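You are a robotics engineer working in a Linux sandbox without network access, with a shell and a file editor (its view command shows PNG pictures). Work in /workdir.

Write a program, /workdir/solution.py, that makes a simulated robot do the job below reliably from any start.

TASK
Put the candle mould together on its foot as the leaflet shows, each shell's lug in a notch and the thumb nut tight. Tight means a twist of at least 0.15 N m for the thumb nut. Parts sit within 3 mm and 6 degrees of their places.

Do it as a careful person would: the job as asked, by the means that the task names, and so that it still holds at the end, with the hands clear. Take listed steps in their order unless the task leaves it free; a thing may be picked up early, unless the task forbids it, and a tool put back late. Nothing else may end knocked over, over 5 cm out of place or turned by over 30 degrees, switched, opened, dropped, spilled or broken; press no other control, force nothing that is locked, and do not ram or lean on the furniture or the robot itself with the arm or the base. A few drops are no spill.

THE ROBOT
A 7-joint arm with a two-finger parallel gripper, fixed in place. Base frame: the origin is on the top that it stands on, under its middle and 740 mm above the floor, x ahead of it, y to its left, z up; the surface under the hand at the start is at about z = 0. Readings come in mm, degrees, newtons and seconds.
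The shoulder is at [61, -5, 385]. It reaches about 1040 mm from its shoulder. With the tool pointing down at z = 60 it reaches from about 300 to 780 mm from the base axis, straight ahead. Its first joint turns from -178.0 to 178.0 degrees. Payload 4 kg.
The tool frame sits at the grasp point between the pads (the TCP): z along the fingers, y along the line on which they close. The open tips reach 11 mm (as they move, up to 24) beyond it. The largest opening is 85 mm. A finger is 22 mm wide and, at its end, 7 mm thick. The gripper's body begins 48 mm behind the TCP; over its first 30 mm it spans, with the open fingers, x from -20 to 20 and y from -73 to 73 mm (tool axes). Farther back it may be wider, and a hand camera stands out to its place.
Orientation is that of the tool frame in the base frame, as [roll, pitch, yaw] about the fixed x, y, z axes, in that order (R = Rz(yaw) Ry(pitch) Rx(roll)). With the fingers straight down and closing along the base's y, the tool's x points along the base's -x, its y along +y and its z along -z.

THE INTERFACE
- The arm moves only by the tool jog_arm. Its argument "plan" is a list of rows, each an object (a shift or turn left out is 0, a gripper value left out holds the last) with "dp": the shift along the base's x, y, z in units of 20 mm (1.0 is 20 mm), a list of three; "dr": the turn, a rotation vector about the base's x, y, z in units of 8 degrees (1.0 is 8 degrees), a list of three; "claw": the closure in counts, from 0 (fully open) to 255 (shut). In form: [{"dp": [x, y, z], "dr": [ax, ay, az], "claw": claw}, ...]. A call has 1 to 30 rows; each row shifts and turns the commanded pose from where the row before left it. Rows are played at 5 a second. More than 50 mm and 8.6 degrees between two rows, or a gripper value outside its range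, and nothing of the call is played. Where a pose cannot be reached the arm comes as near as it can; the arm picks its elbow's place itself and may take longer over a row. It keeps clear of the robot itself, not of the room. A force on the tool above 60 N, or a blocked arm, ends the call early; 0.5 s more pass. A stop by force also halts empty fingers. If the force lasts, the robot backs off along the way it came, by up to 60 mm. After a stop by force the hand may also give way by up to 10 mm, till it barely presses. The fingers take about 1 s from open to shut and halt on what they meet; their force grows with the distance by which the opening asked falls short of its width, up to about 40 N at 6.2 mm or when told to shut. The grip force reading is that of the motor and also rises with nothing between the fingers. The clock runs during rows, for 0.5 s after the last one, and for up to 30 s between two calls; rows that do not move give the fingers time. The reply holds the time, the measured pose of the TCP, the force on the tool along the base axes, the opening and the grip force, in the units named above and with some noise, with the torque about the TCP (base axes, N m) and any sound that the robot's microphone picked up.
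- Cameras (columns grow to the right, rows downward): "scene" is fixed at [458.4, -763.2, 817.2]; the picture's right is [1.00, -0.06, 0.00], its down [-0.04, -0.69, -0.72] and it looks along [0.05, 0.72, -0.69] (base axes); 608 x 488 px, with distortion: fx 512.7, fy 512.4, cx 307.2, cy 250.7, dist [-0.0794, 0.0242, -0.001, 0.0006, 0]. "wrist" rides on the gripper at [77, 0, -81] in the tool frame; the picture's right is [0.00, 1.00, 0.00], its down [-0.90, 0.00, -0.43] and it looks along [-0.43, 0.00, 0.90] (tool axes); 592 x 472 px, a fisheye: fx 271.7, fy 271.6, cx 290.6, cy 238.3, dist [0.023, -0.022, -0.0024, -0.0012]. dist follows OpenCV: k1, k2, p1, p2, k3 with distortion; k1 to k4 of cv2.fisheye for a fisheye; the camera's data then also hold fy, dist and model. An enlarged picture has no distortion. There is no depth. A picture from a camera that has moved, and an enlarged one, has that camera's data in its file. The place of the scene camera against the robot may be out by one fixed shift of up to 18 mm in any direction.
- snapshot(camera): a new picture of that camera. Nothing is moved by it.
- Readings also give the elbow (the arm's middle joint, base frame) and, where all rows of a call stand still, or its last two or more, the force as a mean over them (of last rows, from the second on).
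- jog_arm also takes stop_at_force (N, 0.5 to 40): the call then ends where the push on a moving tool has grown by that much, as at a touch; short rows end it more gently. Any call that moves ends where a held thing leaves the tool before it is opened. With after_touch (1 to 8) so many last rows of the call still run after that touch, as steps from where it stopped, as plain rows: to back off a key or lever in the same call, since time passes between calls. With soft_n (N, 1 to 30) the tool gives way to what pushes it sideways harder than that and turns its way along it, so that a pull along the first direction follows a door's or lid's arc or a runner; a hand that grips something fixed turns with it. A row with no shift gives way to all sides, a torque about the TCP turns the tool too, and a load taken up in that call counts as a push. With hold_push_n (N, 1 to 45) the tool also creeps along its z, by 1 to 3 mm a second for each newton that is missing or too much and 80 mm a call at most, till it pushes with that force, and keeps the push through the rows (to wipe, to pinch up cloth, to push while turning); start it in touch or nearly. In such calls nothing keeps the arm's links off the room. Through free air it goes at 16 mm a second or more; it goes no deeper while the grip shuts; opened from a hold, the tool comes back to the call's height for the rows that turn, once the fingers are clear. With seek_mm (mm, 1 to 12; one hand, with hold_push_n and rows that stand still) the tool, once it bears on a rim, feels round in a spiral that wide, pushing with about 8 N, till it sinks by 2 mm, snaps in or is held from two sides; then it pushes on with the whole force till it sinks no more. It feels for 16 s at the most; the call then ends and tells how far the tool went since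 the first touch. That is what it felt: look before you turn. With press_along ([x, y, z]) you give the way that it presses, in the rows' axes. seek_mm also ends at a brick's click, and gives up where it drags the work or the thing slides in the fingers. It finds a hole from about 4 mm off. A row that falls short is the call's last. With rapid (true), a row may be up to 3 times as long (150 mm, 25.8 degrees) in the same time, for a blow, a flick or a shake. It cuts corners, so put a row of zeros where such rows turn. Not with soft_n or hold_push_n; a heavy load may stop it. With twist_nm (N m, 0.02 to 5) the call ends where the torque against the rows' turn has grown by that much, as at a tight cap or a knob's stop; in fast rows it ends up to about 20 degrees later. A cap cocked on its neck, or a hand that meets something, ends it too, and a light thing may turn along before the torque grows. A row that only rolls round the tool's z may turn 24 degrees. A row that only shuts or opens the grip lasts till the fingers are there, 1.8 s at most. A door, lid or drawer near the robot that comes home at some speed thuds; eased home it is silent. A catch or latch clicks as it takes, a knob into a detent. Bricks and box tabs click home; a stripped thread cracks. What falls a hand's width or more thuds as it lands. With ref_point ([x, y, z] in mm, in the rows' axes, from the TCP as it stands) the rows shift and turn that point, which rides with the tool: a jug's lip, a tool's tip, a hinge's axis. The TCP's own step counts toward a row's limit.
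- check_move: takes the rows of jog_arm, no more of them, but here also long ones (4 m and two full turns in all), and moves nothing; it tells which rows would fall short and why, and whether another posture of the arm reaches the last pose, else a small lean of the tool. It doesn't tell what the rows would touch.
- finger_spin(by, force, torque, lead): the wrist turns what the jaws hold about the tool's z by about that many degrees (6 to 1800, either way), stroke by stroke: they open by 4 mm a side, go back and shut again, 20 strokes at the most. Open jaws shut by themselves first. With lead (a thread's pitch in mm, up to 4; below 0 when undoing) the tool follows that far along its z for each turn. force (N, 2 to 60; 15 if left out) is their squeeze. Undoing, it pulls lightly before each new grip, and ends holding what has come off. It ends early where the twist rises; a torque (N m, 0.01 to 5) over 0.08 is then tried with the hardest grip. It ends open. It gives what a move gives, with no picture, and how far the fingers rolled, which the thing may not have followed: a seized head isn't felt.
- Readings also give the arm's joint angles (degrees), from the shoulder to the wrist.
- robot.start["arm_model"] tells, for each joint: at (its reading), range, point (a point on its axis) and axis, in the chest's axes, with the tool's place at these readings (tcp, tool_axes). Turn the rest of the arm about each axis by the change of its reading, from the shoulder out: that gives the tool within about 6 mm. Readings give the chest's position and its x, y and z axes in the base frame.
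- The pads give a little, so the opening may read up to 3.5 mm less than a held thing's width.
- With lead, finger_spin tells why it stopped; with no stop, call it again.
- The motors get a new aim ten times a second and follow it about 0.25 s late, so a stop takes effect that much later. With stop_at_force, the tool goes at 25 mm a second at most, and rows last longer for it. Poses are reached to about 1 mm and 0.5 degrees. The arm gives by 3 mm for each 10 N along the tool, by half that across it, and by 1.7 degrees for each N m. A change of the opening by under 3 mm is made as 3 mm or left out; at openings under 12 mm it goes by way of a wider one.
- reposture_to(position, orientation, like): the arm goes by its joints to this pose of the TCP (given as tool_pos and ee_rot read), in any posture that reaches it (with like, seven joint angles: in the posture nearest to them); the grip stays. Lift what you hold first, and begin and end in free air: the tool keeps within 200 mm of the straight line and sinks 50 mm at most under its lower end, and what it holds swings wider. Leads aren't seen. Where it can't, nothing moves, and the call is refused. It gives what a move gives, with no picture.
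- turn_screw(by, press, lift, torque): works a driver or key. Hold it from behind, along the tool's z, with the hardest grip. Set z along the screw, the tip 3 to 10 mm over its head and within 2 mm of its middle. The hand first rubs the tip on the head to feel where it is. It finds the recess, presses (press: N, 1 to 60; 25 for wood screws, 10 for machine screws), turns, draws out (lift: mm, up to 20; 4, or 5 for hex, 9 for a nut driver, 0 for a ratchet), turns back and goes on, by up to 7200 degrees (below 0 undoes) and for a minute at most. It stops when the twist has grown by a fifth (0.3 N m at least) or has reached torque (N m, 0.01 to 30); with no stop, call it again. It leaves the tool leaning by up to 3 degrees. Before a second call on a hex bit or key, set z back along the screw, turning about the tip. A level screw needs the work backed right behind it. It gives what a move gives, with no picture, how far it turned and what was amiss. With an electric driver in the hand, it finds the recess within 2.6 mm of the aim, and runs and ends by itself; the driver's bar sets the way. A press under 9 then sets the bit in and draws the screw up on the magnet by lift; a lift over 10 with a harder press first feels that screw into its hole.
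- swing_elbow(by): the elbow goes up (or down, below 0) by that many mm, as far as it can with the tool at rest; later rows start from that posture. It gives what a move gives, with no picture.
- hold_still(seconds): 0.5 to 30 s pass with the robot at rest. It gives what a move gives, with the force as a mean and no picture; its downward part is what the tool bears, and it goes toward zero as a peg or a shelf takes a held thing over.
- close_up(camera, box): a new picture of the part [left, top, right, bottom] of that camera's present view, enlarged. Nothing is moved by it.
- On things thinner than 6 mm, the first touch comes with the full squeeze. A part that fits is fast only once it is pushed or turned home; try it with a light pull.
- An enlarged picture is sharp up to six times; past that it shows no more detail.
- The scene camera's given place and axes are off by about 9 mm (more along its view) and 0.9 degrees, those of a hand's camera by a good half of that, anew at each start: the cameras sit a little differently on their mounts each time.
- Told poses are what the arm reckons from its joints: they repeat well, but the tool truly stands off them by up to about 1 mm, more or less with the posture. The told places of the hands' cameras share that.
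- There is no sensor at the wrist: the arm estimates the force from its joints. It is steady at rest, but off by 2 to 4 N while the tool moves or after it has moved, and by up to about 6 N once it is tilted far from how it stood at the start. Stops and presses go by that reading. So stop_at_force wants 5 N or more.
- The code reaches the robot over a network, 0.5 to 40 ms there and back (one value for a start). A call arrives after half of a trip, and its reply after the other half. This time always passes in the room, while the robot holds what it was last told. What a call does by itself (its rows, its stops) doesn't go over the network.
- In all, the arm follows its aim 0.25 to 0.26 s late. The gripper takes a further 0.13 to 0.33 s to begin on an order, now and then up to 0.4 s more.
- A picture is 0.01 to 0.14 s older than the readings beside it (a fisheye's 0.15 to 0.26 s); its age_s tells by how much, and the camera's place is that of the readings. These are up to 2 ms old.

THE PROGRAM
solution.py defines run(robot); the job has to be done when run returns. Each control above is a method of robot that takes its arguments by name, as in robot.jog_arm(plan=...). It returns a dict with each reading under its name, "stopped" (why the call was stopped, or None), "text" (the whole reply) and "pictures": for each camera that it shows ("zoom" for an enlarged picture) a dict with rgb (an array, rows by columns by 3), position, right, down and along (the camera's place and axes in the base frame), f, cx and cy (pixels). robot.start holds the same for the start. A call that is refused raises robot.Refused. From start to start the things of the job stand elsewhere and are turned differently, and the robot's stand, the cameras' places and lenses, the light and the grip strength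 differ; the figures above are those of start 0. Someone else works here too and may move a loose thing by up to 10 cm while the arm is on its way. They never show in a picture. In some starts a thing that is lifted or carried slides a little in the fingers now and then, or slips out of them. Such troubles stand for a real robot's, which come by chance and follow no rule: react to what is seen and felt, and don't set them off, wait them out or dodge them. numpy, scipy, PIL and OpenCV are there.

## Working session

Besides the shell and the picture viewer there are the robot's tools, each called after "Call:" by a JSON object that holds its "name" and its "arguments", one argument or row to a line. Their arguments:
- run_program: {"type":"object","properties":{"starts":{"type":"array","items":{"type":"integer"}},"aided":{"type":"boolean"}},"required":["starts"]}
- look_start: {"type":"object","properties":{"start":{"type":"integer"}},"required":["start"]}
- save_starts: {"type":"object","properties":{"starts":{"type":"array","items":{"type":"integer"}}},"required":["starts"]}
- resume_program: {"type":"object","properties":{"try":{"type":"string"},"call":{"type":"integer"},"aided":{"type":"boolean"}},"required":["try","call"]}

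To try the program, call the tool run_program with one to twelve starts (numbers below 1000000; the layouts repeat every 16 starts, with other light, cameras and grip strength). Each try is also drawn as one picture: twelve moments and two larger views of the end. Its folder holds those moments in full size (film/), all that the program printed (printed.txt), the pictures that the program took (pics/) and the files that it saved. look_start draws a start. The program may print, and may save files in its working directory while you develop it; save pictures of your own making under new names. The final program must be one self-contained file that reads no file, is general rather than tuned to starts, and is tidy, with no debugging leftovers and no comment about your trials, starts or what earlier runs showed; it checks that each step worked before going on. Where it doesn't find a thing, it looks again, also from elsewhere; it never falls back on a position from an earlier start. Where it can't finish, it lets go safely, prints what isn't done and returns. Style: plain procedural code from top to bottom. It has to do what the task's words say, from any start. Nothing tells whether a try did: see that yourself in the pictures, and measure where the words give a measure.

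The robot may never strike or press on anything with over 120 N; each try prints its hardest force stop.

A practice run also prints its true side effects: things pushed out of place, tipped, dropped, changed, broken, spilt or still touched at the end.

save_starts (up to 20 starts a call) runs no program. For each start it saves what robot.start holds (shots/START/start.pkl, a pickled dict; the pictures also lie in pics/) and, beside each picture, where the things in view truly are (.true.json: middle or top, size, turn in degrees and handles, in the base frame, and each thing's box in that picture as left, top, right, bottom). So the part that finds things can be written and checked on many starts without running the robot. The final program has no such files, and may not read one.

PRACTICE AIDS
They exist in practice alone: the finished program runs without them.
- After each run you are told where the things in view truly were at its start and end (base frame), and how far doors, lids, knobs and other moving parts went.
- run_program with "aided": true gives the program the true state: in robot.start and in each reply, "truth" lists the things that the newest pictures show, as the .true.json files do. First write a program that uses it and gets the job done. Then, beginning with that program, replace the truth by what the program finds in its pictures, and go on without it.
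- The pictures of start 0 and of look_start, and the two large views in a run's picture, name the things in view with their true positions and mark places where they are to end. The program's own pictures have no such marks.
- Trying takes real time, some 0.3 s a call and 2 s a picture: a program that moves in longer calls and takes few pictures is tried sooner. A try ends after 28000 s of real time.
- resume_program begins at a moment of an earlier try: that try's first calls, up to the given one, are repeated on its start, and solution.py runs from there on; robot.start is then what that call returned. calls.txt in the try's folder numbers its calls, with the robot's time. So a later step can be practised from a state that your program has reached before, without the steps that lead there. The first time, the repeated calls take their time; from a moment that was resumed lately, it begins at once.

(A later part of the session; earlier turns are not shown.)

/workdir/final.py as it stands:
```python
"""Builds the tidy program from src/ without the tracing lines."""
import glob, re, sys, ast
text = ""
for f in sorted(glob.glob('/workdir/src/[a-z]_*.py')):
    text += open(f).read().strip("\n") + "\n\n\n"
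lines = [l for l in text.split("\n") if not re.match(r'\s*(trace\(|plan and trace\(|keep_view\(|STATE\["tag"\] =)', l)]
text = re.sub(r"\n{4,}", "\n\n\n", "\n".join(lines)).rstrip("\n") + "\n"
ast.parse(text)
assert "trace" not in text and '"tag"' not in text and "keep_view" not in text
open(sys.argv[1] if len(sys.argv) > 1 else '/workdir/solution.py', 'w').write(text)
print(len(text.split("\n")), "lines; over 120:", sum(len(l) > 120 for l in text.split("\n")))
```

```bash
cd /workdir && for s in 213 216 218 219; do echo "== $s"; grep -n "LOST\|DRAG\|SLIDE\|gripped\|CHECK" runs/038_start$s/trace.txt | cut -c1-170; done
```

```text
== 213
43:[190 c110 cpu42] gripped 32.8 37.1 [1.2, 0.3, 0.6]
91:[284 c180 cpu43] CHECK plug 0.82 [-0.73, -0.17, 1.03] lean 0.08 yaw 0.0
97:[306 c190 cpu50] gripped 46.0 35.3 [1.9, -0.2, 1.9]
107:[350 c218 cpu51] CHECK first shell 0.66 [0.57, 0.87, 0.82] lean 0.31 yaw 0.09
113:[368 c228 cpu54] gripped 46.0 35.6 [1.1, -1.5, -0.1]
116:[373 c231 cpu54] LOST 36.0 0.1 [472.18, 111.75, 31.16]
123:[414 c254 cpu59] gripped 46.0 35.0 [-0.6, -3.9, -0.7]
135:[460 c284 cpu60] CHECK second shell 0.63 [0.07, -0.29, 0.62] lean 0.3 yaw 0.01
141:[491 c299 cpu63] gripped 60.1 33.0 [-0.4, -2.2, 0.0]
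152:[539 c330 cpu64] CHECK blue band 0.86 [0.41, -0.37, 0.86] lean 0.12 yaw -0.0
158:[568 c343 cpu66] gripped 55.6 34.7 [0.9, -1.3, 2.3]
169:[612 c373 cpu67] CHECK yellow band 0.92 [-0.33, -0.11, 0.33] lean 0.12 yaw -0.0
181:[664 c407 cpu76] gripped 58.4 39.2 [-0.3, -0.6, -1.0]
190:[695 c434 cpu77] CHECK collar 0.83 [1.04, 0.37, -0.16] lean 0.25 yaw 0.0
196:[714 c444 cpu80] gripped 17.9 34.0 [-0.9, -1.3, -0.1]
204:[746 c469 cpu82] CHECK wick bar 0.92 [-0.16, -0.12, 0.41] lean 0.54 yaw 0.04
210:[763 c480 cpu83] gripped 26.4 33.0 [-1.1, -1.5, -0.2]
218:[795 c505 cpu84] CHECK thumb nut 0.8 [-0.79, -0.0, 0.16] lean 0.13 yaw 0.0
== 216
62:[250 c117 cpu96] gripped 33.2 32.7 [1.9, -0.6, 3.3]
124:[356 c200 cpu98] CHECK plug 0.71 [-0.4, -0.23, 0.54] lean 0.24 yaw -0.0
130:[374 c210 cpu102] gripped 46.1 28.1 [1.2, 1.2, 0.5]
140:[416 c237 cpu103] CHECK first shell 0.74 [0.48, 1.15, 1.64] lean 0.26 yaw 0.38
146:[430 c247 cpu105] gripped 44.9 29.1 [0.0, -0.5, -0.5]
155:[487 c281 cpu110] gripped 46.1 29.0 [-0.1, 0.1, 1.3]
167:[534 c312 cpu111] CHECK second shell 0.66 [1.11, -0.17, 0.36] lean 0.77 yaw -0.26
173:[559 c324 cpu114] gripped 60.0 26.3 [0.8, 2.2, 1.5]
184:[602 c353 cpu116] CHECK blue band 0.91 [-0.17, -1.07, -0.07] lean 0.26 yaw 0.0
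190:[627 c366 cpu120] gripped 55.9 27.6 [0.0, 1.2, 0.1]
201:[669 c395 cpu121] CHECK yellow band 0.89 [-0.57, -0.62, -0.36] lean 0.04 yaw -0.0
207:[700 c410 cpu125] gripped 58.0 32.0 [1.1, 0.9, 1.2]
217:[736 c436 cpu127] CHECK collar 0.85 [0.09, 1.87, -2.4] lean 0.04 yaw 0.0
219:[742 c441 cpu128] CHECK collar 0.59 [0.19, 0.11, 1.19] lean 0.73 yaw 0.01
225:[764 c452 cpu131] gripped 18.0 30.8 [-0.5, 1.4, 1.1]
233:[794 c477 cpu133] CHECK wick bar 0.88 [0.82, -0.94, 0.12] lean 0.3 yaw -0.08
249:[858 c512 cpu141] gripped 26.9 28.0 [1.4, 0.8, -0.3]
258:[921 c550 cpu143] gripped 26.9 28.5 [0.5, 0.2, -0.1]
261:[927 c554 cpu143] LOST 16.8 0.1 [481.25, 399.21, 94.39]
272:[981 c582 cpu153] gripped 26.0 28.4 [2.2, 0.4, -1.0]
275:[986 c586 cpu153] LOST 16.8 0.1 [401.38, 410.6, 125.38]
286:[1034 c611 cpu164] gripped 26.0 27.8 [1.7, -0.2, 1.5]
299:[1105 c649 cpu170] gripped 26.4 26.7 [1.7, 0.5, 3.3]
312:[1171 c687 cpu176] gripped 26.9 28.2 [1.1, -0.7, 1.6]
320:[1199 c711 cpu178] CHECK thumb nut 0.79 [-0.71, -0.33, 1.5] lean 0.22 yaw 0.0
== 218
44:[208 c116 cpu46] gripped 34.0 27.9 [-3.9, -1.4, 1.7]
90:[309 c186 cpu47] CHECK plug 0.88 [-0.16, 0.35, 0.31] lean 0.62 yaw 0.0
96:[330 c197 cpu54] gripped 46.0 26.6 [0.2, -0.6, 0.4]
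106:[366 c224 cpu55] CHECK first shell 0.7 [-0.02, 0.05, 0.48] lean 0.13 yaw -0.13
112:[384 c234 cpu58] gripped 46.0 25.7 [-2.3, -0.6, 0.4]
124:[429 c265 cpu60] CHECK second shell 0.61 [0.33, 1.12, 0.82] lean 0.4 yaw 0.65
130:[457 c278 cpu62] gripped 59.6 27.7 [0.9, -1.1, 0.9]
141:[508 c310 cpu64] CHECK blue band 0.85 [0.55, 0.46, 0.09] lean 0.3 yaw 0.0
147:[525 c321 cpu66] gripped 56.1 24.0 [0.7, -0.2, 0.9]
158:[560 c349 cpu67] CHECK yellow band 0.91 [0.08, -0.55, 0.35] lean 0.14 yaw 0.0
164:[582 c361 cpu71] gripped 57.5 27.5 [0.2, 0.6, 2.3]
173:[614 c388 cpu73] CHECK collar 0.83 [-0.12, 0.08, 1.16] lean 0.21 yaw -0.0
179:[633 c398 cpu75] gripped 18.1 24.8 [-0.3, -0.1, 0.6]
187:[666 c423 cpu76] CHECK wick bar 0.81 [-1.49, 0.04, 1.42] lean 2.23 yaw 0.17
193:[680 c433 cpu77] gripped 26.0 22.5 [0.3, -0.1, -0.2]
196:[686 c437 cpu77] LOST 15.5 0.0 [512.81, 180.9, 106.13]
203:[723 c462 cpu81] gripped 26.9 23.4 [0.4, 0.8, 0.3]
208:[733 c470 cpu81] LOST 17.6 0.1 [419.74, 320.47, 52.59]
217:[782 c495 cpu89] gripped 26.9 23.8 [-0.4, -0.8, 1.1]
227:[844 c531 cpu94] gripped 26.5 23.4 [-1.9, -0.1, -0.7]
231:[856 c538 cpu94] LOST 17.2 0.0 [325.41, 354.51, 189.02]
240:[904 c564 cpu103] gripped 26.5 24.3 [0.0, -0.4, 0.5]
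251:[968 c602 cpu108] gripped 26.5 25.0 [0.5, 0.7, 2.2]
260:[1029 c637 cpu110] gripped 26.5 24.6 [-0.2, -0.7, 1.2]
268:[1064 c661 cpu112] CHECK thumb nut 0.84 [0.01, -0.23, -0.64] lean 0.29 yaw -0.0
== 219
46:[210 c113 cpu58] gripped 32.5 33.9 [0.0, 0.7, 2.7]
96:[313 c186 cpu59] CHECK plug 0.77 [-0.58, -0.12, 0.96] lean 0.43 yaw -0.0
102:[334 c196 cpu65] gripped 46.1 32.2 [-0.1, 0.2, 1.3]
105:[338 c199 cpu65] LOST 36.4 0.1 [519.4, 317.6, 34.13]
114:[399 c222 cpu94] gripped 46.1 31.2 [-0.4, 0.3, 3.1]
123:[481 c262 cpu104] gripped 46.1 34.4 [1.4, 1.5, 2.6]
133:[526 c290 cpu105] CHECK first shell 0.65 [0.38, 0.14, 1.25] lean 0.21 yaw -0.67
139:[547 c301 cpu109] gripped 46.1 32.9 [-0.6, -0.1, 3.4]
150:[625 c338 cpu131] gripped 46.1 32.9 [0.0, 0.5, 2.1]
159:[691 c372 cpu138] gripped 46.1 32.3 [0.0, -0.7, 2.2]
171:[733 c403 cpu140] CHECK second shell 0.66 [0.8, 0.17, 0.75] lean 0.23 yaw 0.29
177:[764 c418 cpu143] gripped 60.4 30.4 [-1.1, 1.2, 2.5]
188:[813 c449 cpu145] CHECK blue band 0.88 [0.02, -1.26, 0.44] lean 0.14 yaw -0.0
194:[829 c459 cpu148] gripped 55.6 30.5 [-0.1, 1.5, 2.3]
205:[865 c487 cpu149] CHECK yellow band 0.9 [0.29, 0.16, 1.03] lean 0.15 yaw 0.0
211:[883 c497 cpu153] gripped 58.0 28.7 [-0.1, 0.2, 1.4]
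220:[915 c523 cpu154] CHECK collar 0.79 [0.59, -0.43, -0.23] lean 0.11 yaw -0.0
227:[935 c534 cpu155] gripped 72.1 31.1 [0.4, 1.1, 1.7]
235:[966 c558 cpu156] CHECK wick bar 0.89 [0.08, 0.79, -0.32] lean 1.26 yaw -0.08
241:[981 c568 cpu157] gripped 26.9 31.5 [0.3, -0.4, 1.5]
250:[1013 c594 cpu159] CHECK thumb nut 0.78 [-0.32, 0.23, -0.22] lean 0.54 yaw 0.0
```

```bash
cd /workdir && cp -r src bak/src_312212 && python3 final.py && python3 dev/lint.py solution.py && sed -n 1,520p solution.py
```

```text
2376 lines; over 120: 0
unused globals []
"""Assembles the candle mould: plug, two shells, two bands, collar, wick bar, thumb nut.

All parts are found by matching their known shapes to the edges in the hand camera's
pictures. Lengths are in mm, angles in degrees, poses are 4 x 4 matrices in the base frame.
"""
from functools import partial
from itertools import islice, product

import cv2
import numpy as np
from numpy.linalg import inv as inverse
from scipy import ndimage
from scipy.optimize import least_squares
from scipy.spatial.transform import Rotation

STATE = {}
DICE = np.random.default_rng(0)


# ---------------------------------------------------------------- poses

def shift(x=0.0, y=0.0, z=0.0):
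    pose = np.eye(4)
    pose[:3, 3] = x, y, z
    return pose


def spin(vector):
    pose = np.eye(4)
    pose[:3, :3] = cv2.Rodrigues(np.radians(np.asarray(vector, float)))[0]
    return pose


def rot_x(angle):
    return spin([angle, 0, 0])


def rot_y(angle):
    return spin([0, angle, 0])


def rot_z(angle):
    return spin([0, 0, angle])


def carry(pose, points):
    return np.asarray(points, float) @ pose[:3, :3].T + pose[:3, 3]


def shifted(poses, offsets):
    poses = poses.copy()
    poses[..., :3, 3] += offsets
    return poses


def unit(vectors):
    vectors = np.asarray(vectors, float)
    return vectors / (np.linalg.norm(vectors, axis=-1, keepdims=True) + 1e-12)


def turn_between(start, end):
    """Rotation vector, in base axes, that takes the one pose's axes to the other's."""
    return Rotation.from_matrix(end[:3, :3] @ start[:3, :3].T).as_rotvec(degrees=True)


def nudged(pose, step, pivot):
    """The pose shifted by step[:3] and turned by step[3:] about a point."""
    return shift(*(pivot + step[:3])) @ spin(step[3:]) @ shift(*-pivot) @ pose


def heading(vector):
    return float(np.degrees(np.arctan2(vector[1], vector[0])))


def roll_pitch_yaw(pose):
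    yaw = heading(pose[:3, 0])
    left = rot_z(-yaw) @ pose
    return [heading([left[1, 1], -left[1, 2]]), heading([left[0, 0], -left[2, 0]]), yaw]


def lean(pose):
    return float(np.degrees(np.arccos(np.clip(pose[2, 2], -1, 1))))


def wrapped(angle, period=360.0):
    return (angle + period / 2) % period - period / 2


# ---------------------------------------------------------------- shapes

CELL = 0.1


def line_points(start, end, spacing):
    start, end = np.asarray(start, float), np.asarray(end, float)
    count = max(1, int(round(np.linalg.norm(end - start) / spacing)))
    return start + ((np.arange(count) + 0.5) / count)[:, None] * (end - start)


def make_shape(outline=(), half=False, boxes=(), slot=0.0, extra=(), mute=(), spacing=1.5):
    """A body turned from an outline of (radius, height) corners, counter-clockwise, plus boxes.

    half keeps the side x > 0; slot is the sine of the half angle of two notches on the x axis;
    mute lists corners that show no clean edge; extra lists further lines on the surface.
    """
    outline = np.array(outline, float).reshape(-1, 2)
    sides = np.roll(outline, -1, 0) - outline
    normals = unit(np.c_[sides[:, 1], -sides[:, 0]])
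    edges = []

    def add(points, tangents, outward):
        edges.append(np.c_[points, np.broadcast_to(unit(tangents), points.shape),
                           np.broadcast_to(unit(outward), points.shape)])

    for k, (radius, height) in enumerate(outline):
        if radius > 0 and k not in mute:
            span = np.pi if half else 2 * np.pi
            angle = line_points([-span / 2], [span / 2], min(spacing / radius, 0.35))[:, 0]
            radial = np.c_[np.cos(angle), np.sin(angle), 0 * angle]
            if slot and radius > 15:
                radial = radial[np.abs(radial[:, 1]) > slot + 0.01]
            out = normals[k] + normals[k - 1]
            add(radial * radius + [0, 0, height], np.cross([0, 0, 1], radial),
                radial * out[0] + [0, 0, out[1]])
        for side in (1, -1):
            pair = np.array([outline[k], outline[k] + sides[k]])
            if half:
                ends = np.c_[[0, 0], side * pair[:, 0], pair[:, 1]]
                add(line_points(*ends, spacing), ends[1] - ends[0], [-1, side * normals[k, 0], normals[k, 1]])
            if slot and pair[:, 0].min() > 15:
                for hand in (1, -1):
                    ends = np.c_[side * np.sqrt(1 - slot ** 2) * pair[:, 0], hand * slot * pair[:, 0], pair[:, 1]]
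                    add(line_points(*ends, spacing / 2), ends[1] - ends[0],
                        [side * normals[k, 0], -hand, normals[k, 1]])
    for low, high in boxes:
        for axis in range(3):
            for signs in ((-1, -1), (-1, 1), (1, -1), (1, 1)):
                out = np.insert(np.array(signs, float), axis, 0)
                along = np.eye(3)[axis]
                ends = [np.where(out + way * along > 0, high, low) for way in (-1, 1)]
                add(line_points(*ends, spacing), along, out)
    for points, tangents, outward in extra:
        add(points, tangents, outward)
    edges = np.vstack(edges)
    size = (outline.max(0) / CELL).astype(int) + 3 if len(outline) else (3, 3)
    section = np.zeros((size[1], size[0]), np.uint8)
    if len(outline):
        cv2.fillPoly(section, [np.round(outline / CELL).astype(np.int32)], 1)
    low, high = edges[:, :3].min(0), edges[:, :3].max(0)
    return {"outline": outline, "sides": sides, "normals": normals, "half": half, "boxes": boxes,
            "slot": slot, "edges": edges, "section": section > 0, "spacing": spacing,
            "low": low, "high": high, "middle": (low + high) / 2, "reach": np.linalg.norm(high - low) / 2}


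def inside(shape, points):
    x, y, z = points[..., 0], points[..., 1], points[..., 2]
    radius = np.hypot(x, y)
    rows, columns = shape["section"].shape
    hit = shape["section"][np.clip(z / CELL + 0.5, 0, rows - 1).astype(int),
                           np.clip(radius / CELL + 0.5, 0, columns - 1).astype(int)] & (z > 0)
    if shape["half"]:
        hit &= x > 0
    if shape["slot"]:
        hit &= (np.abs(y) > shape["slot"] * radius) | (radius < 15)
    for low, high in shape["boxes"]:
        hit |= ((x > low[0]) & (x < high[0]) & (y > low[1]) & (y < high[1]) & (z > low[2]) & (z < high[2]))
    return hit


def limbs(shape, eye):
    """Outlines of the shape's round faces as seen from a point given in the shape's frame."""
    found = []
    for corner, side, normal in zip(shape["outline"], shape["sides"], shape["normals"]):
        if normal[0] < 0.3:
            continue
        cosine = (corner[0] - normal[1] / normal[0] * (eye[2] - corner[1])) / (np.hypot(*eye[:2]) + 1e-6)
        for way in (1, -1) if abs(cosine) < 1 else ():
            angle = np.arctan2(eye[1], eye[0]) + way * np.arccos(cosine)
            plane = np.array([[np.cos(angle), np.sin(angle), 0], [0, 0, 1]])
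            if shape["half"] and plane[0, 0] < 0.03:
                continue
            if shape["slot"] and corner[0] > 15 and abs(plane[0, 1]) < shape["slot"]:
                continue
            points = line_points(corner, corner + side, shape["spacing"]) @ plane
            rest = np.r_[unit(side @ plane), normal @ plane]
            found.append(np.c_[points, np.tile(rest, (len(points), 1))])
    return found


def hidden(shape, points, eye, first=0.5):
    """Which points the shape hides from the eye; all given in the shape's frame."""
    way = unit(eye - points)
    with np.errstate(divide="ignore", invalid="ignore"):
        a, b = (shape["low"] - 1 - points) / way, (shape["high"] + 1 - points) / way
    enter = np.maximum(np.minimum(a, b).max(1), first)
    leave = np.minimum(np.maximum(a, b).min(1), np.linalg.norm(eye - points, axis=1))
    if "plain" in shape:
        return leave > enter
    near = np.flatnonzero(leave > enter)
    out = np.zeros(len(points), bool)
    steps = enter[near, None] + (leave - enter)[near, None] * np.linspace(0, 1, 48) ** 1.6
    out[near] = inside(shape, points[near, None] + way[near, None] * steps[..., None]).any(1)
    return out


def seen_edges(shape, pose, eye, blockers=(), every=1):
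    """Points and directions, in the base frame, of the shape's edges that the eye can see."""
    local = carry(inverse(pose), eye)
    edges = np.vstack([shape["edges"]] + limbs(shape, local))[::every]
    edges = edges[~hidden(shape, edges[:, :3] + 0.2 * edges[:, 6:9], local)]
    lifted = carry(pose, edges[:, :3] + 0.5 * edges[:, 6:9])
    free = np.ones(len(edges), bool)
    for other, place in blockers:
        back = inverse(place)
        free &= ~hidden(other, carry(back, lifted), carry(back, eye), first=1.0)
    return carry(pose, edges[free, :3]), edges[free, 3:6] @ pose[:3, :3].T


# ---------------------------------------------------------------- the mould's parts

def band_shape(bore, outer):
    return make_shape([(bore + 0.6, 0), (outer, 0), (outer, 14), (bore + 0.6, 14), (bore, 13.2), (bore, 0.8)],
                      mute=(4, 5))


def bar_shape():
    angle = np.arange(0, 2 * np.pi, 0.35)
    radial = np.c_[np.cos(angle), np.sin(angle), 0 * angle]
    hole = [(3.18 * radial + [0, 0, height], np.cross([0, 0, 1], radial), [0, 0, way])
            for height, way in ((9, 1), (0, -1))]
    return make_shape(boxes=[((-36, -9, 0), (36, 9, 9))], extra=hole)


ROD_TIP, SOCKET_TOP, NUT_TRAVEL, PITCH = 162.0, 30.6, 5.0, 0.8
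SHELL = make_shape([(19.95, 0), (22.95, 0), (22.95, 34.8), (29.45, 34.8), (29.45, 38.9), (25.9, 38.9), (25.9, 74.2),
                    (25.4, 74.9), (22.95, 74.9), (22.95, 108), (21.9, 109.8), (19.95, 109.8)],
                   half=True, boxes=[((21, -2.8, 0), (30, 2.8, 20))])
SHAPES = {
    "foot": make_shape([(0, 12.6), (31, 12.6), (31, 13.6), (31, SOCKET_TOP), (25, SOCKET_TOP), (23.5, 29.1),
                        (23.5, 13.6), (2.5, 13.6), (2.5, 141.5), (2.5, 160.5), (1.5, ROD_TIP), (0, ROD_TIP)],
                       slot=0.171, mute=(1,), boxes=[((-57, -57, 0), (57, 57, 12.2))]),
    "plug": make_shape([(2.9, 0), (23, 0), (23, 2.55), (19.4, 2.55), (19.4, 24.1), (17, 26.65), (2.9, 26.65)]),
    "first shell": SHELL,
    "second shell": SHELL,
    "blue band": band_shape(26.6, 30.2),
    "yellow band": band_shape(23.6, 28.0),
    "collar": make_shape([(23.5, 0), (27.85, 0), (29.5, 21.25), (25.95, 21.25), (19.9, 9.25), (19.9, 7.25),
                          (23.5, 7.25)]),
    "wick bar": bar_shape(),
    "thumb nut": make_shape([(2.5, 0), (7.1, 0), (7.1, 5), (13.37, 5), (13.37, 15), (3.17, 15), (2.5, 14)],
                            spacing=1.0),
}
TRAY_RIMS = [((-105, 96, 0), (105, 100, 9)), ((-105, -100, 0), (105, -96, 9)),
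             ((101, -100, 0), (105, 100, 9)), ((-105, -100, 0), (-101, 100, 9))]
TRAY = make_shape(boxes=TRAY_RIMS + [((-103, -98, 0), (103, 98, 5))], spacing=5.0)

# In the leaflet's order. seat is the height of the part's underside over the foot's where it ends, entry where it
# is lined up. The pads close on its width and stay above grip. rests lists the angles from upright at which it
# can lie on the table, and hull the (radius, bottom, top) of cylinders that hold it.
HALF_TUBE = {"seat": 16.2, "entry": 46.0, "width": 45.9, "grip": 88.0, "rests": (0, 95.4, -90),
             "hull": [(30, 0, 39), (26, 39, 75), (23, 75, 110)]}
PARTS = {
    "plug": {"seat": 13.6, "entry": 168.0, "width": 38.8, "grip": 11.0, "rests": (0, 99.5, 180),
             "hull": [(23, 0, 3), (19.5, 3, 27)]},
    "first shell": HALF_TUBE,
    "second shell": HALF_TUBE,
    "blue band": {"seat": 55.1, "entry": 134.0, "width": 60.4, "grip": 2.5, "rests": (0, 90), "hull": [(30.2, 0, 14)]},
    "yellow band": {"seat": 91.1, "entry": 134.0, "width": 56.0, "grip": 2.5, "rests": (0, 90), "hull": [(28, 0, 14)]},
    "collar": {"seat": 118.8, "entry": 134.0, "width": 59.0, "grip": 4.0, "rests": (0, 85.6, 180),
               "hull": [(29.5, 0, 21.3)]},
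    "wick bar": {"seat": 140.0, "entry": 168.0, "width": 18.0, "grip": 2.2, "rests": (0, 90), "hull": []},
    "thumb nut": {"seat": 149.0, "entry": 168.0, "width": 26.7, "grip": 4.5, "rests": (0, 90, 180),
                  "hull": [(13.4, 0, 15)]},
}


# ---------------------------------------------------------------- pictures and edge fitting

def to_pixels(view, points):
    """Pixel places of points given in the camera's frame."""
    x, y, z = points[..., 0], points[..., 1], points[..., 2]
    if view.get("model") == "fisheye":
        radius = np.hypot(x, y) + 1e-9
        angle = np.arctan2(radius, z)
        scale = angle * np.polyval(np.r_[view["dist"][::-1], 1], angle ** 2) / radius
    else:
        scale = 1 / np.maximum(z, 1.0)
    return np.stack([x * scale * view["f"] + view["cx"], y * scale * view.get("fy", view["f"]) + view["cy"]], -1)


def camera_of(view):
    return view["hand"] @ STATE["mount"]


def in_frame(view, pixels, margin=3):
    rows, columns = view["rgb"].shape[:2]
    u, v = pixels[..., 0], pixels[..., 1]
    good = (u > margin) & (v > margin) & (u < columns - 1 - margin) & (v < rows - 1 - margin)
    if view.get("model") == "fisheye":
        good &= np.hypot(u - view["cx"], v - view["cy"]) < 1.03 * view["f"]
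    return good


def slopes(view, blur):
    """Gradients of the picture's three channels, in units of a just clear edge."""
    blur = min((1.0, 1.6, 2.5, 4.0), key=lambda level: abs(level - blur))
    store = STATE["slopes"]
    found = [entry for entry in store if entry[0] is view and entry[1] == blur]
    if not found:
        smooth = cv2.GaussianBlur(np.log(view["rgb"].astype(np.float32) + 40), (0, 0), blur)
        across, down = (cv2.Sobel(smooth, cv2.CV_32F, *way, ksize=1) * (1.25 * blur) for way in ((1, 0), (0, 1)))
        grain = np.median(np.sqrt((across ** 2 + down ** 2).sum(2))[::3, ::3])
        level = np.float32(0.035 + 1.5 * min(grain, 0.05))
        found = [(view, blur, (across / level, down / level))]
        store[:] = store[-7:] + found
    return found[0][2]


def edge_matches(view, points, tangents, reach, pivot):
    """For each model point the picture's edges across it, and how poses move it across.

    Gives the edges' offsets in mm, their strengths from 0 to 1, and the offset's
    derivatives by the thing's pose and by the camera's mount.
    """
    camera = camera_of(view)
    local = carry(inverse(camera), points)
    pixels = to_pixels(view, local)
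    bend = np.stack([(to_pixels(view, local + 0.1 * axis) - pixels) / 0.1 for axis in np.eye(3)], -1)
    along = np.einsum("nij,nj->ni", bend, tangents @ camera[:3, :3])
    normal = unit(np.c_[-along[:, 1], along[:, 0]])
    pull = np.einsum("ni,nij->nj", normal, bend)
    density = np.linalg.norm(pull, axis=1)
    keep = in_frame(view, pixels) & (local[:, 2] > 20) & (np.linalg.norm(along, axis=1) > 0.2 * density)
    if keep.sum() < 3:
        return None
    points, local, pixels, normal, density = (a[keep] for a in (points, local, pixels, normal, density))
    pull = pull[keep] / density[:, None]
    span = max(reach * np.median(density), 3.0)
    stride = max(span / 24, 0.7)
    steps = np.arange(-np.ceil(span / stride) - 1, np.ceil(span / stride) + 2) * stride
    spots = (pixels[:, None] + normal[:, None] * steps[None, :, None]).astype(np.float32)
    across, down = (cv2.remap(image, spots[..., 0], spots[..., 1], cv2.INTER_LINEAR)
                    for image in slopes(view, max(1.1 * stride, 0.14 * np.median(density))))
    nx, ny = normal[:, 0, None, None], normal[:, 1, None, None]
    steep = np.sqrt(((across * nx + down * ny) ** 2).sum(2))
    power = np.maximum(steep ** 2 - 5 * ((across * ny - down * nx) ** 2).sum(2), 0)[:, 1:-1]
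    before, here, after = steep[:, :-2], steep[:, 1:-1], steep[:, 2:]
    strength = np.where((here > before) & (here >= after), power / (power + 1), 0)
    offset = steps[1:-1] + stride * 0.5 * (before - after) / np.minimum(before - 2 * here + after, -1e-6)
    best = np.argsort(-strength, 1)[:, :6]
    strength = np.take_along_axis(strength, best, 1)
    offset = np.where(strength > 0, np.take_along_axis(offset, best, 1), 0) / density[:, None]
    world = pull @ camera[:3, :3].T
    degree = np.pi / 180
    return {"offset": offset, "strength": strength, "pixel": 1 / density, "keep": keep,
            "by_pose": np.c_[world, np.cross(points - pivot, world) * degree],
            "by_mount": -np.c_[pull, np.cross(local, pull) * degree]}


def agreement(match, moved, width):
    """How well each point meets an edge after moving by that much, and where that edge is."""
    width = np.maximum(width, 0.7 * match["pixel"])[:, None]
    vote = match["strength"] * np.exp(-0.5 * ((match["offset"] - moved[..., None]) / width) ** 2)
    best = vote.argmax(-1)
    return vote.max(-1), match["offset"][np.arange(len(width)), best]


def gather(shape, pose, views, reach, blockers, every=1):
    pivot = carry(pose, shape["middle"])
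    found = []
    for view in views:
        edges = seen_edges(shape, pose, camera_of(view)[:3, 3], list(blockers) + view.get("blockers", []), every)
        match = edge_matches(view, *edges, reach, pivot)
        if match:
            match.pop("keep")
            found.append(match)
    return {key: np.concatenate([match[key] for match in found]) for key in found[0]} if found else None


def solve_step(match, jacobian, slack, widths, start=None, anchor=0.0):
    """Least-squares step that lays the points on edges; slack is the spread allowed to each unknown."""
    step = np.zeros(jacobian.shape[1]) if start is None else start
    stiff = 1 / np.asarray(slack, float) ** 2
    for width in widths:
        weight, offset = agreement(match, jacobian @ step, width)
        weight = weight / (np.maximum(width, match["pixel"]) * 2) ** 2
        step = np.linalg.solve(jacobian.T * weight @ jacobian + np.diag(stiff),
                               jacobian.T @ (weight * offset) - stiff * anchor)
    return step


def refine(shape, pose, views, slack, reach, blockers=(), axes=np.eye(3), finest=0.25):
    """The pose that lays the shape on the views' edges, and the share of its edges that are met.

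    slack is the spread allowed to shifts along and turns about the axes; reach is how far off it may start.
    """
    basis, total = np.kron(np.eye(2), axes), np.zeros(6)
    widths = np.geomspace(max(reach, 0.5), finest, 3 + int(np.log2(max(reach, 0.5) / finest)))
    for width in widths:
        match = gather(shape, pose, views, 2.5 * width, blockers, 2 if width > 1 else 1)
        if match is None or len(match["pixel"]) < 15:
            return pose, 0.0
        jacobian = match["by_pose"] @ basis
        step = solve_step(match, jacobian, slack, [width] * 5, anchor=total)
        pose, total = nudged(pose, basis @ step, carry(pose, shape["middle"])), total + step
    return pose, float(agreement(match, jacobian @ step, finest)[0].mean())


def best_shifts(shape, pose, views, reach, blockers=(), axes=np.eye(3)[:, :2], count=1):
    """The poses, shifted along two axes by up to reach, at which the most edges are met, with their shares."""
    match = gather(shape, pose, views, 1.3 * reach, blockers, 3)
    if match is None:
        return [(pose, 0.0)]
    grid = np.stack(np.meshgrid(*[np.linspace(-reach, reach, 25)] * 2), -1) @ axes.T
    score = agreement(match, grid @ match["by_pose"][:, :3].T, reach / 14)[0].mean(-1)
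    peaks = np.flatnonzero(score == ndimage.maximum_filter(score, 3))
    peaks = peaks[np.argsort(-score.ravel()[peaks])[:count]]
    return [(shift(*grid.reshape(-1, 3)[k]) @ pose, score.flat[k]) for k in peaks]


def best_of(fits):
    return max(fits, key=lambda fit: fit[1])


def best_fit(shape, starts, views, slack, reach, blockers=(), finest=0.3):
    """The best fit that can be had from these poses, which may be off along the table by up to reach."""
    rough = [fit for start in starts for fit in best_shifts(shape, start, views, reach, blockers, count=2)]
    rough.sort(key=lambda fit: -fit[1])
    count = min(2 + len(starts) // 5, 8)
    return best_of(refine(shape, pose, views, slack, 2.0, blockers, finest=finest) for pose, _ in rough[:count])


# ---------------------------------------------------------------- the arm's kinematics

UPPER_ARM, FOREARM, WRIST_TO_TCP = 420.8, 314.4, 309.4
DOWN = np.diag([-1.0, 1.0, -1.0, 1.0])


def batch_spin(axis, angles):
    cross = np.cross(np.eye(3), axis)
    angles = np.radians(angles)[:, None, None]
    return np.eye(3) + np.sin(angles) * cross + (1 - np.cos(angles)) * (cross @ cross)


def forward(joints):
    """Tool poses, joint places and joint axes for rows of joint angles."""
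    arm = STATE["arm"]
    joints = np.atleast_2d(joints)
    turn, origin = np.eye(3)[None], arm["chest"][None]
    places, axes = [], []
    for k in range(7):
        place = origin + turn @ arm["point"][k]
        places.append(np.broadcast_to(place, (len(joints), 3)))
        turn = turn @ batch_spin(arm["axis"][k], joints[:, k] - arm["at"][k])
        axes.append(turn @ arm["axis"][k])
        origin = place - turn @ arm["point"][k]
    poses = np.tile(np.eye(4), (len(joints), 1, 1))
    poses[:, :3, :3] = turn @ arm["tool_axes"].T
    poses[:, :3, 3] = origin + turn @ arm["tcp"]
    return poses, np.stack(places, 1), np.stack(axes, 1)


def read_arm(start):
    arm = {key: np.array(value, float) for key, value in start["arm_model"].items()}
    arm["axis"] = unit(arm["axis"])
    arm["tool_axes"] = Rotation.from_matrix(arm["tool_axes"]).as_matrix()
    arm["chest"] = np.array(start["chest position"], float)
    STATE["arm"] = arm
    poses, places, _ = forward(np.zeros(7))
    arm["shoulder"] = np.r_[places[0, 0, :2], places[0, 1, 2]]
    arm["rest"] = poses[0, :3, :3]


def follow(joints, targets, rounds=3):
    """Joint angles near the given ones that reach the targets with joint 3 kept; NaN where none do."""
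    joints = np.array(joints, float)
    moving = [0, 1, 3, 4, 5, 6]
    for step in range(rounds + 1):
        poses, places, axes = forward(joints)
        twist = np.cross(poses[:, :3, :3], targets[:, :3, :3], axis=1).sum(2) / 2
        miss = np.c_[targets[:, :3, 3] - poses[:, :3, 3], 300 * twist]
        if step < rounds:
            rates = np.concatenate([np.cross(axes, poses[:, None, :3, 3] - places), 300 * axes], 2)[:, moving]
            change = np.linalg.solve(rates @ rates.transpose(0, 2, 1) + 25 * np.eye(6), rates @ miss[..., None])
            joints[:, moving] += np.clip(np.degrees(change[..., 0]), -25, 25)
    joints[np.linalg.norm(miss, axis=1) > 1.0] = np.nan
    return joints


def joint_room(joints):
    """Degrees left to the nearest end of a joint's range, or to the mast; negative where out of reach."""
    limits = STATE["arm"]["range"] + np.array([[0, -62], [0, 0], [0, 0], [8, -1]] + [[0, 0]] * 3)
    return np.nan_to_num(np.minimum(joints - limits[:, 0], limits[:, 1] - joints).min(-1), nan=-99.0)


def postures(targets, swings=(0, -35, 35, -70, 70)):
    """All elbow-up postures for each target: the target's index and the joint angles."""
    arm = STATE["arm"]
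    index, swing, flip = (a.ravel() for a in np.meshgrid(np.arange(len(targets)), swings, (1, -1), indexing="ij"))
    goal = targets[index]
    wrist = goal[:, :3, 3] - WRIST_TO_TCP * goal[:, :3, 2] - arm["shoulder"]
    cosine = ((wrist ** 2).sum(1) - UPPER_ARM ** 2 - FOREARM ** 2) / (2 * UPPER_ARM * FOREARM)
    elbow = np.arccos(np.clip(cosine, -0.9, 0.995))
    out, up = FOREARM * np.sin(elbow), UPPER_ARM + FOREARM * np.cos(elbow)
    ahead, aside = out * np.cos(np.radians(swing)), -out * np.sin(np.radians(swing))
    lift = np.arccos(np.clip(wrist[:, 2] / np.hypot(ahead, up), -1, 1)) - np.arctan2(ahead, up)
    base = np.arctan2(wrist[:, 1], wrist[:, 0]) - np.arctan2(aside, ahead * np.cos(lift) + up * np.sin(lift))
    joints = np.c_[np.degrees(base), np.degrees(lift), swing, np.degrees(elbow), np.zeros((len(index), 3))]
    left = arm["rest"] @ forward(joints)[0][:, :3, :3].transpose(0, 2, 1) @ goal[:, :3, :3] @ arm["rest"].T
    joints[:, 4] = -np.degrees(np.arctan2(flip * left[:, 1, 2], flip * left[:, 0, 2]))
    joints[:, 5] = flip * np.degrees(np.arccos(np.clip(left[:, 2, 2], -1, 1)))
    joints[:, 6] = -np.degrees(np.arctan2(flip * left[:, 2, 1], -flip * left[:, 2, 0]))
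    joints = wrapped(joints)
    near = joint_room(joints) > -6
    joints = follow(joints[near], goal[near])
    good = joint_room(joints) > 0
    return index[near][good], joints[good]


# ---------------------------------------------------------------- keeping clear
```

```bash
cd /workdir && grep -n -i "trace\|trial\|\bstart [0-9]\|pickle\|open(\|truth\|\"tag\"" solution.py; grep -n "#" solution.py | cut -c1-150; grep -n "print(" solution.py; cp solution.py bak/final_312215.py; md5sum solution.py
```

```text
20:# ---------------------------------------------------------------- poses
89:# ---------------------------------------------------------------- shapes
219:# ---------------------------------------------------------------- the mould's parts
257:# In the leaflet's order. seat is the height of the part's underside over the foot's where it ends, entry where it
258:# is lined up. The pads close on its width and stay above grip. rests lists the angles from upright at which it
259:# can lie on the table, and hull the (radius, bottom, top) of cylinders that hold it.
277:# ---------------------------------------------------------------- pictures and edge fitting
433:# ---------------------------------------------------------------- the arm's kinematics
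520:# ---------------------------------------------------------------- keeping clear
644:# ---------------------------------------------------------------- moving
829:# ---------------------------------------------------------------- looking
921:# ---------------------------------------------------------------- planning grasps
1372:# ---------------------------------------------------------------- measuring
1474:# ---------------------------------------------------------------- the table seen from above
1479:# Middle and half width of the hue, then the ranges of saturation and of brightness.
1609:# What large things look like from above: colour, height, weight and where, and the turn after which they repeat.
1667:# ---------------------------------------------------------------- finding the things
1832:# ---------------------------------------------------------------- taking and holding
2060:# ---------------------------------------------------------------- fitting
2263:# ---------------------------------------------------------------- tightening the nut
2346:# ---------------------------------------------------------------- the job
1855:        print(f"The {STATE['held'][0]} has left the fingers.")
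1965:    print(f"The {name} is not where it was seen.")
2072:        print("The foot is not where it was seen.")
2365:        print("Not done: the mould's foot was not found, so nothing is fitted.")
2371:            print(f"Not done: the {name} is not fitted.")
2373:        print("The mould is together and its nut is tight.")
2375:        print("Not done: the thumb nut is not known to be tight.")
635fb1b783b10db790a45765663e9b7c  solution.py
```

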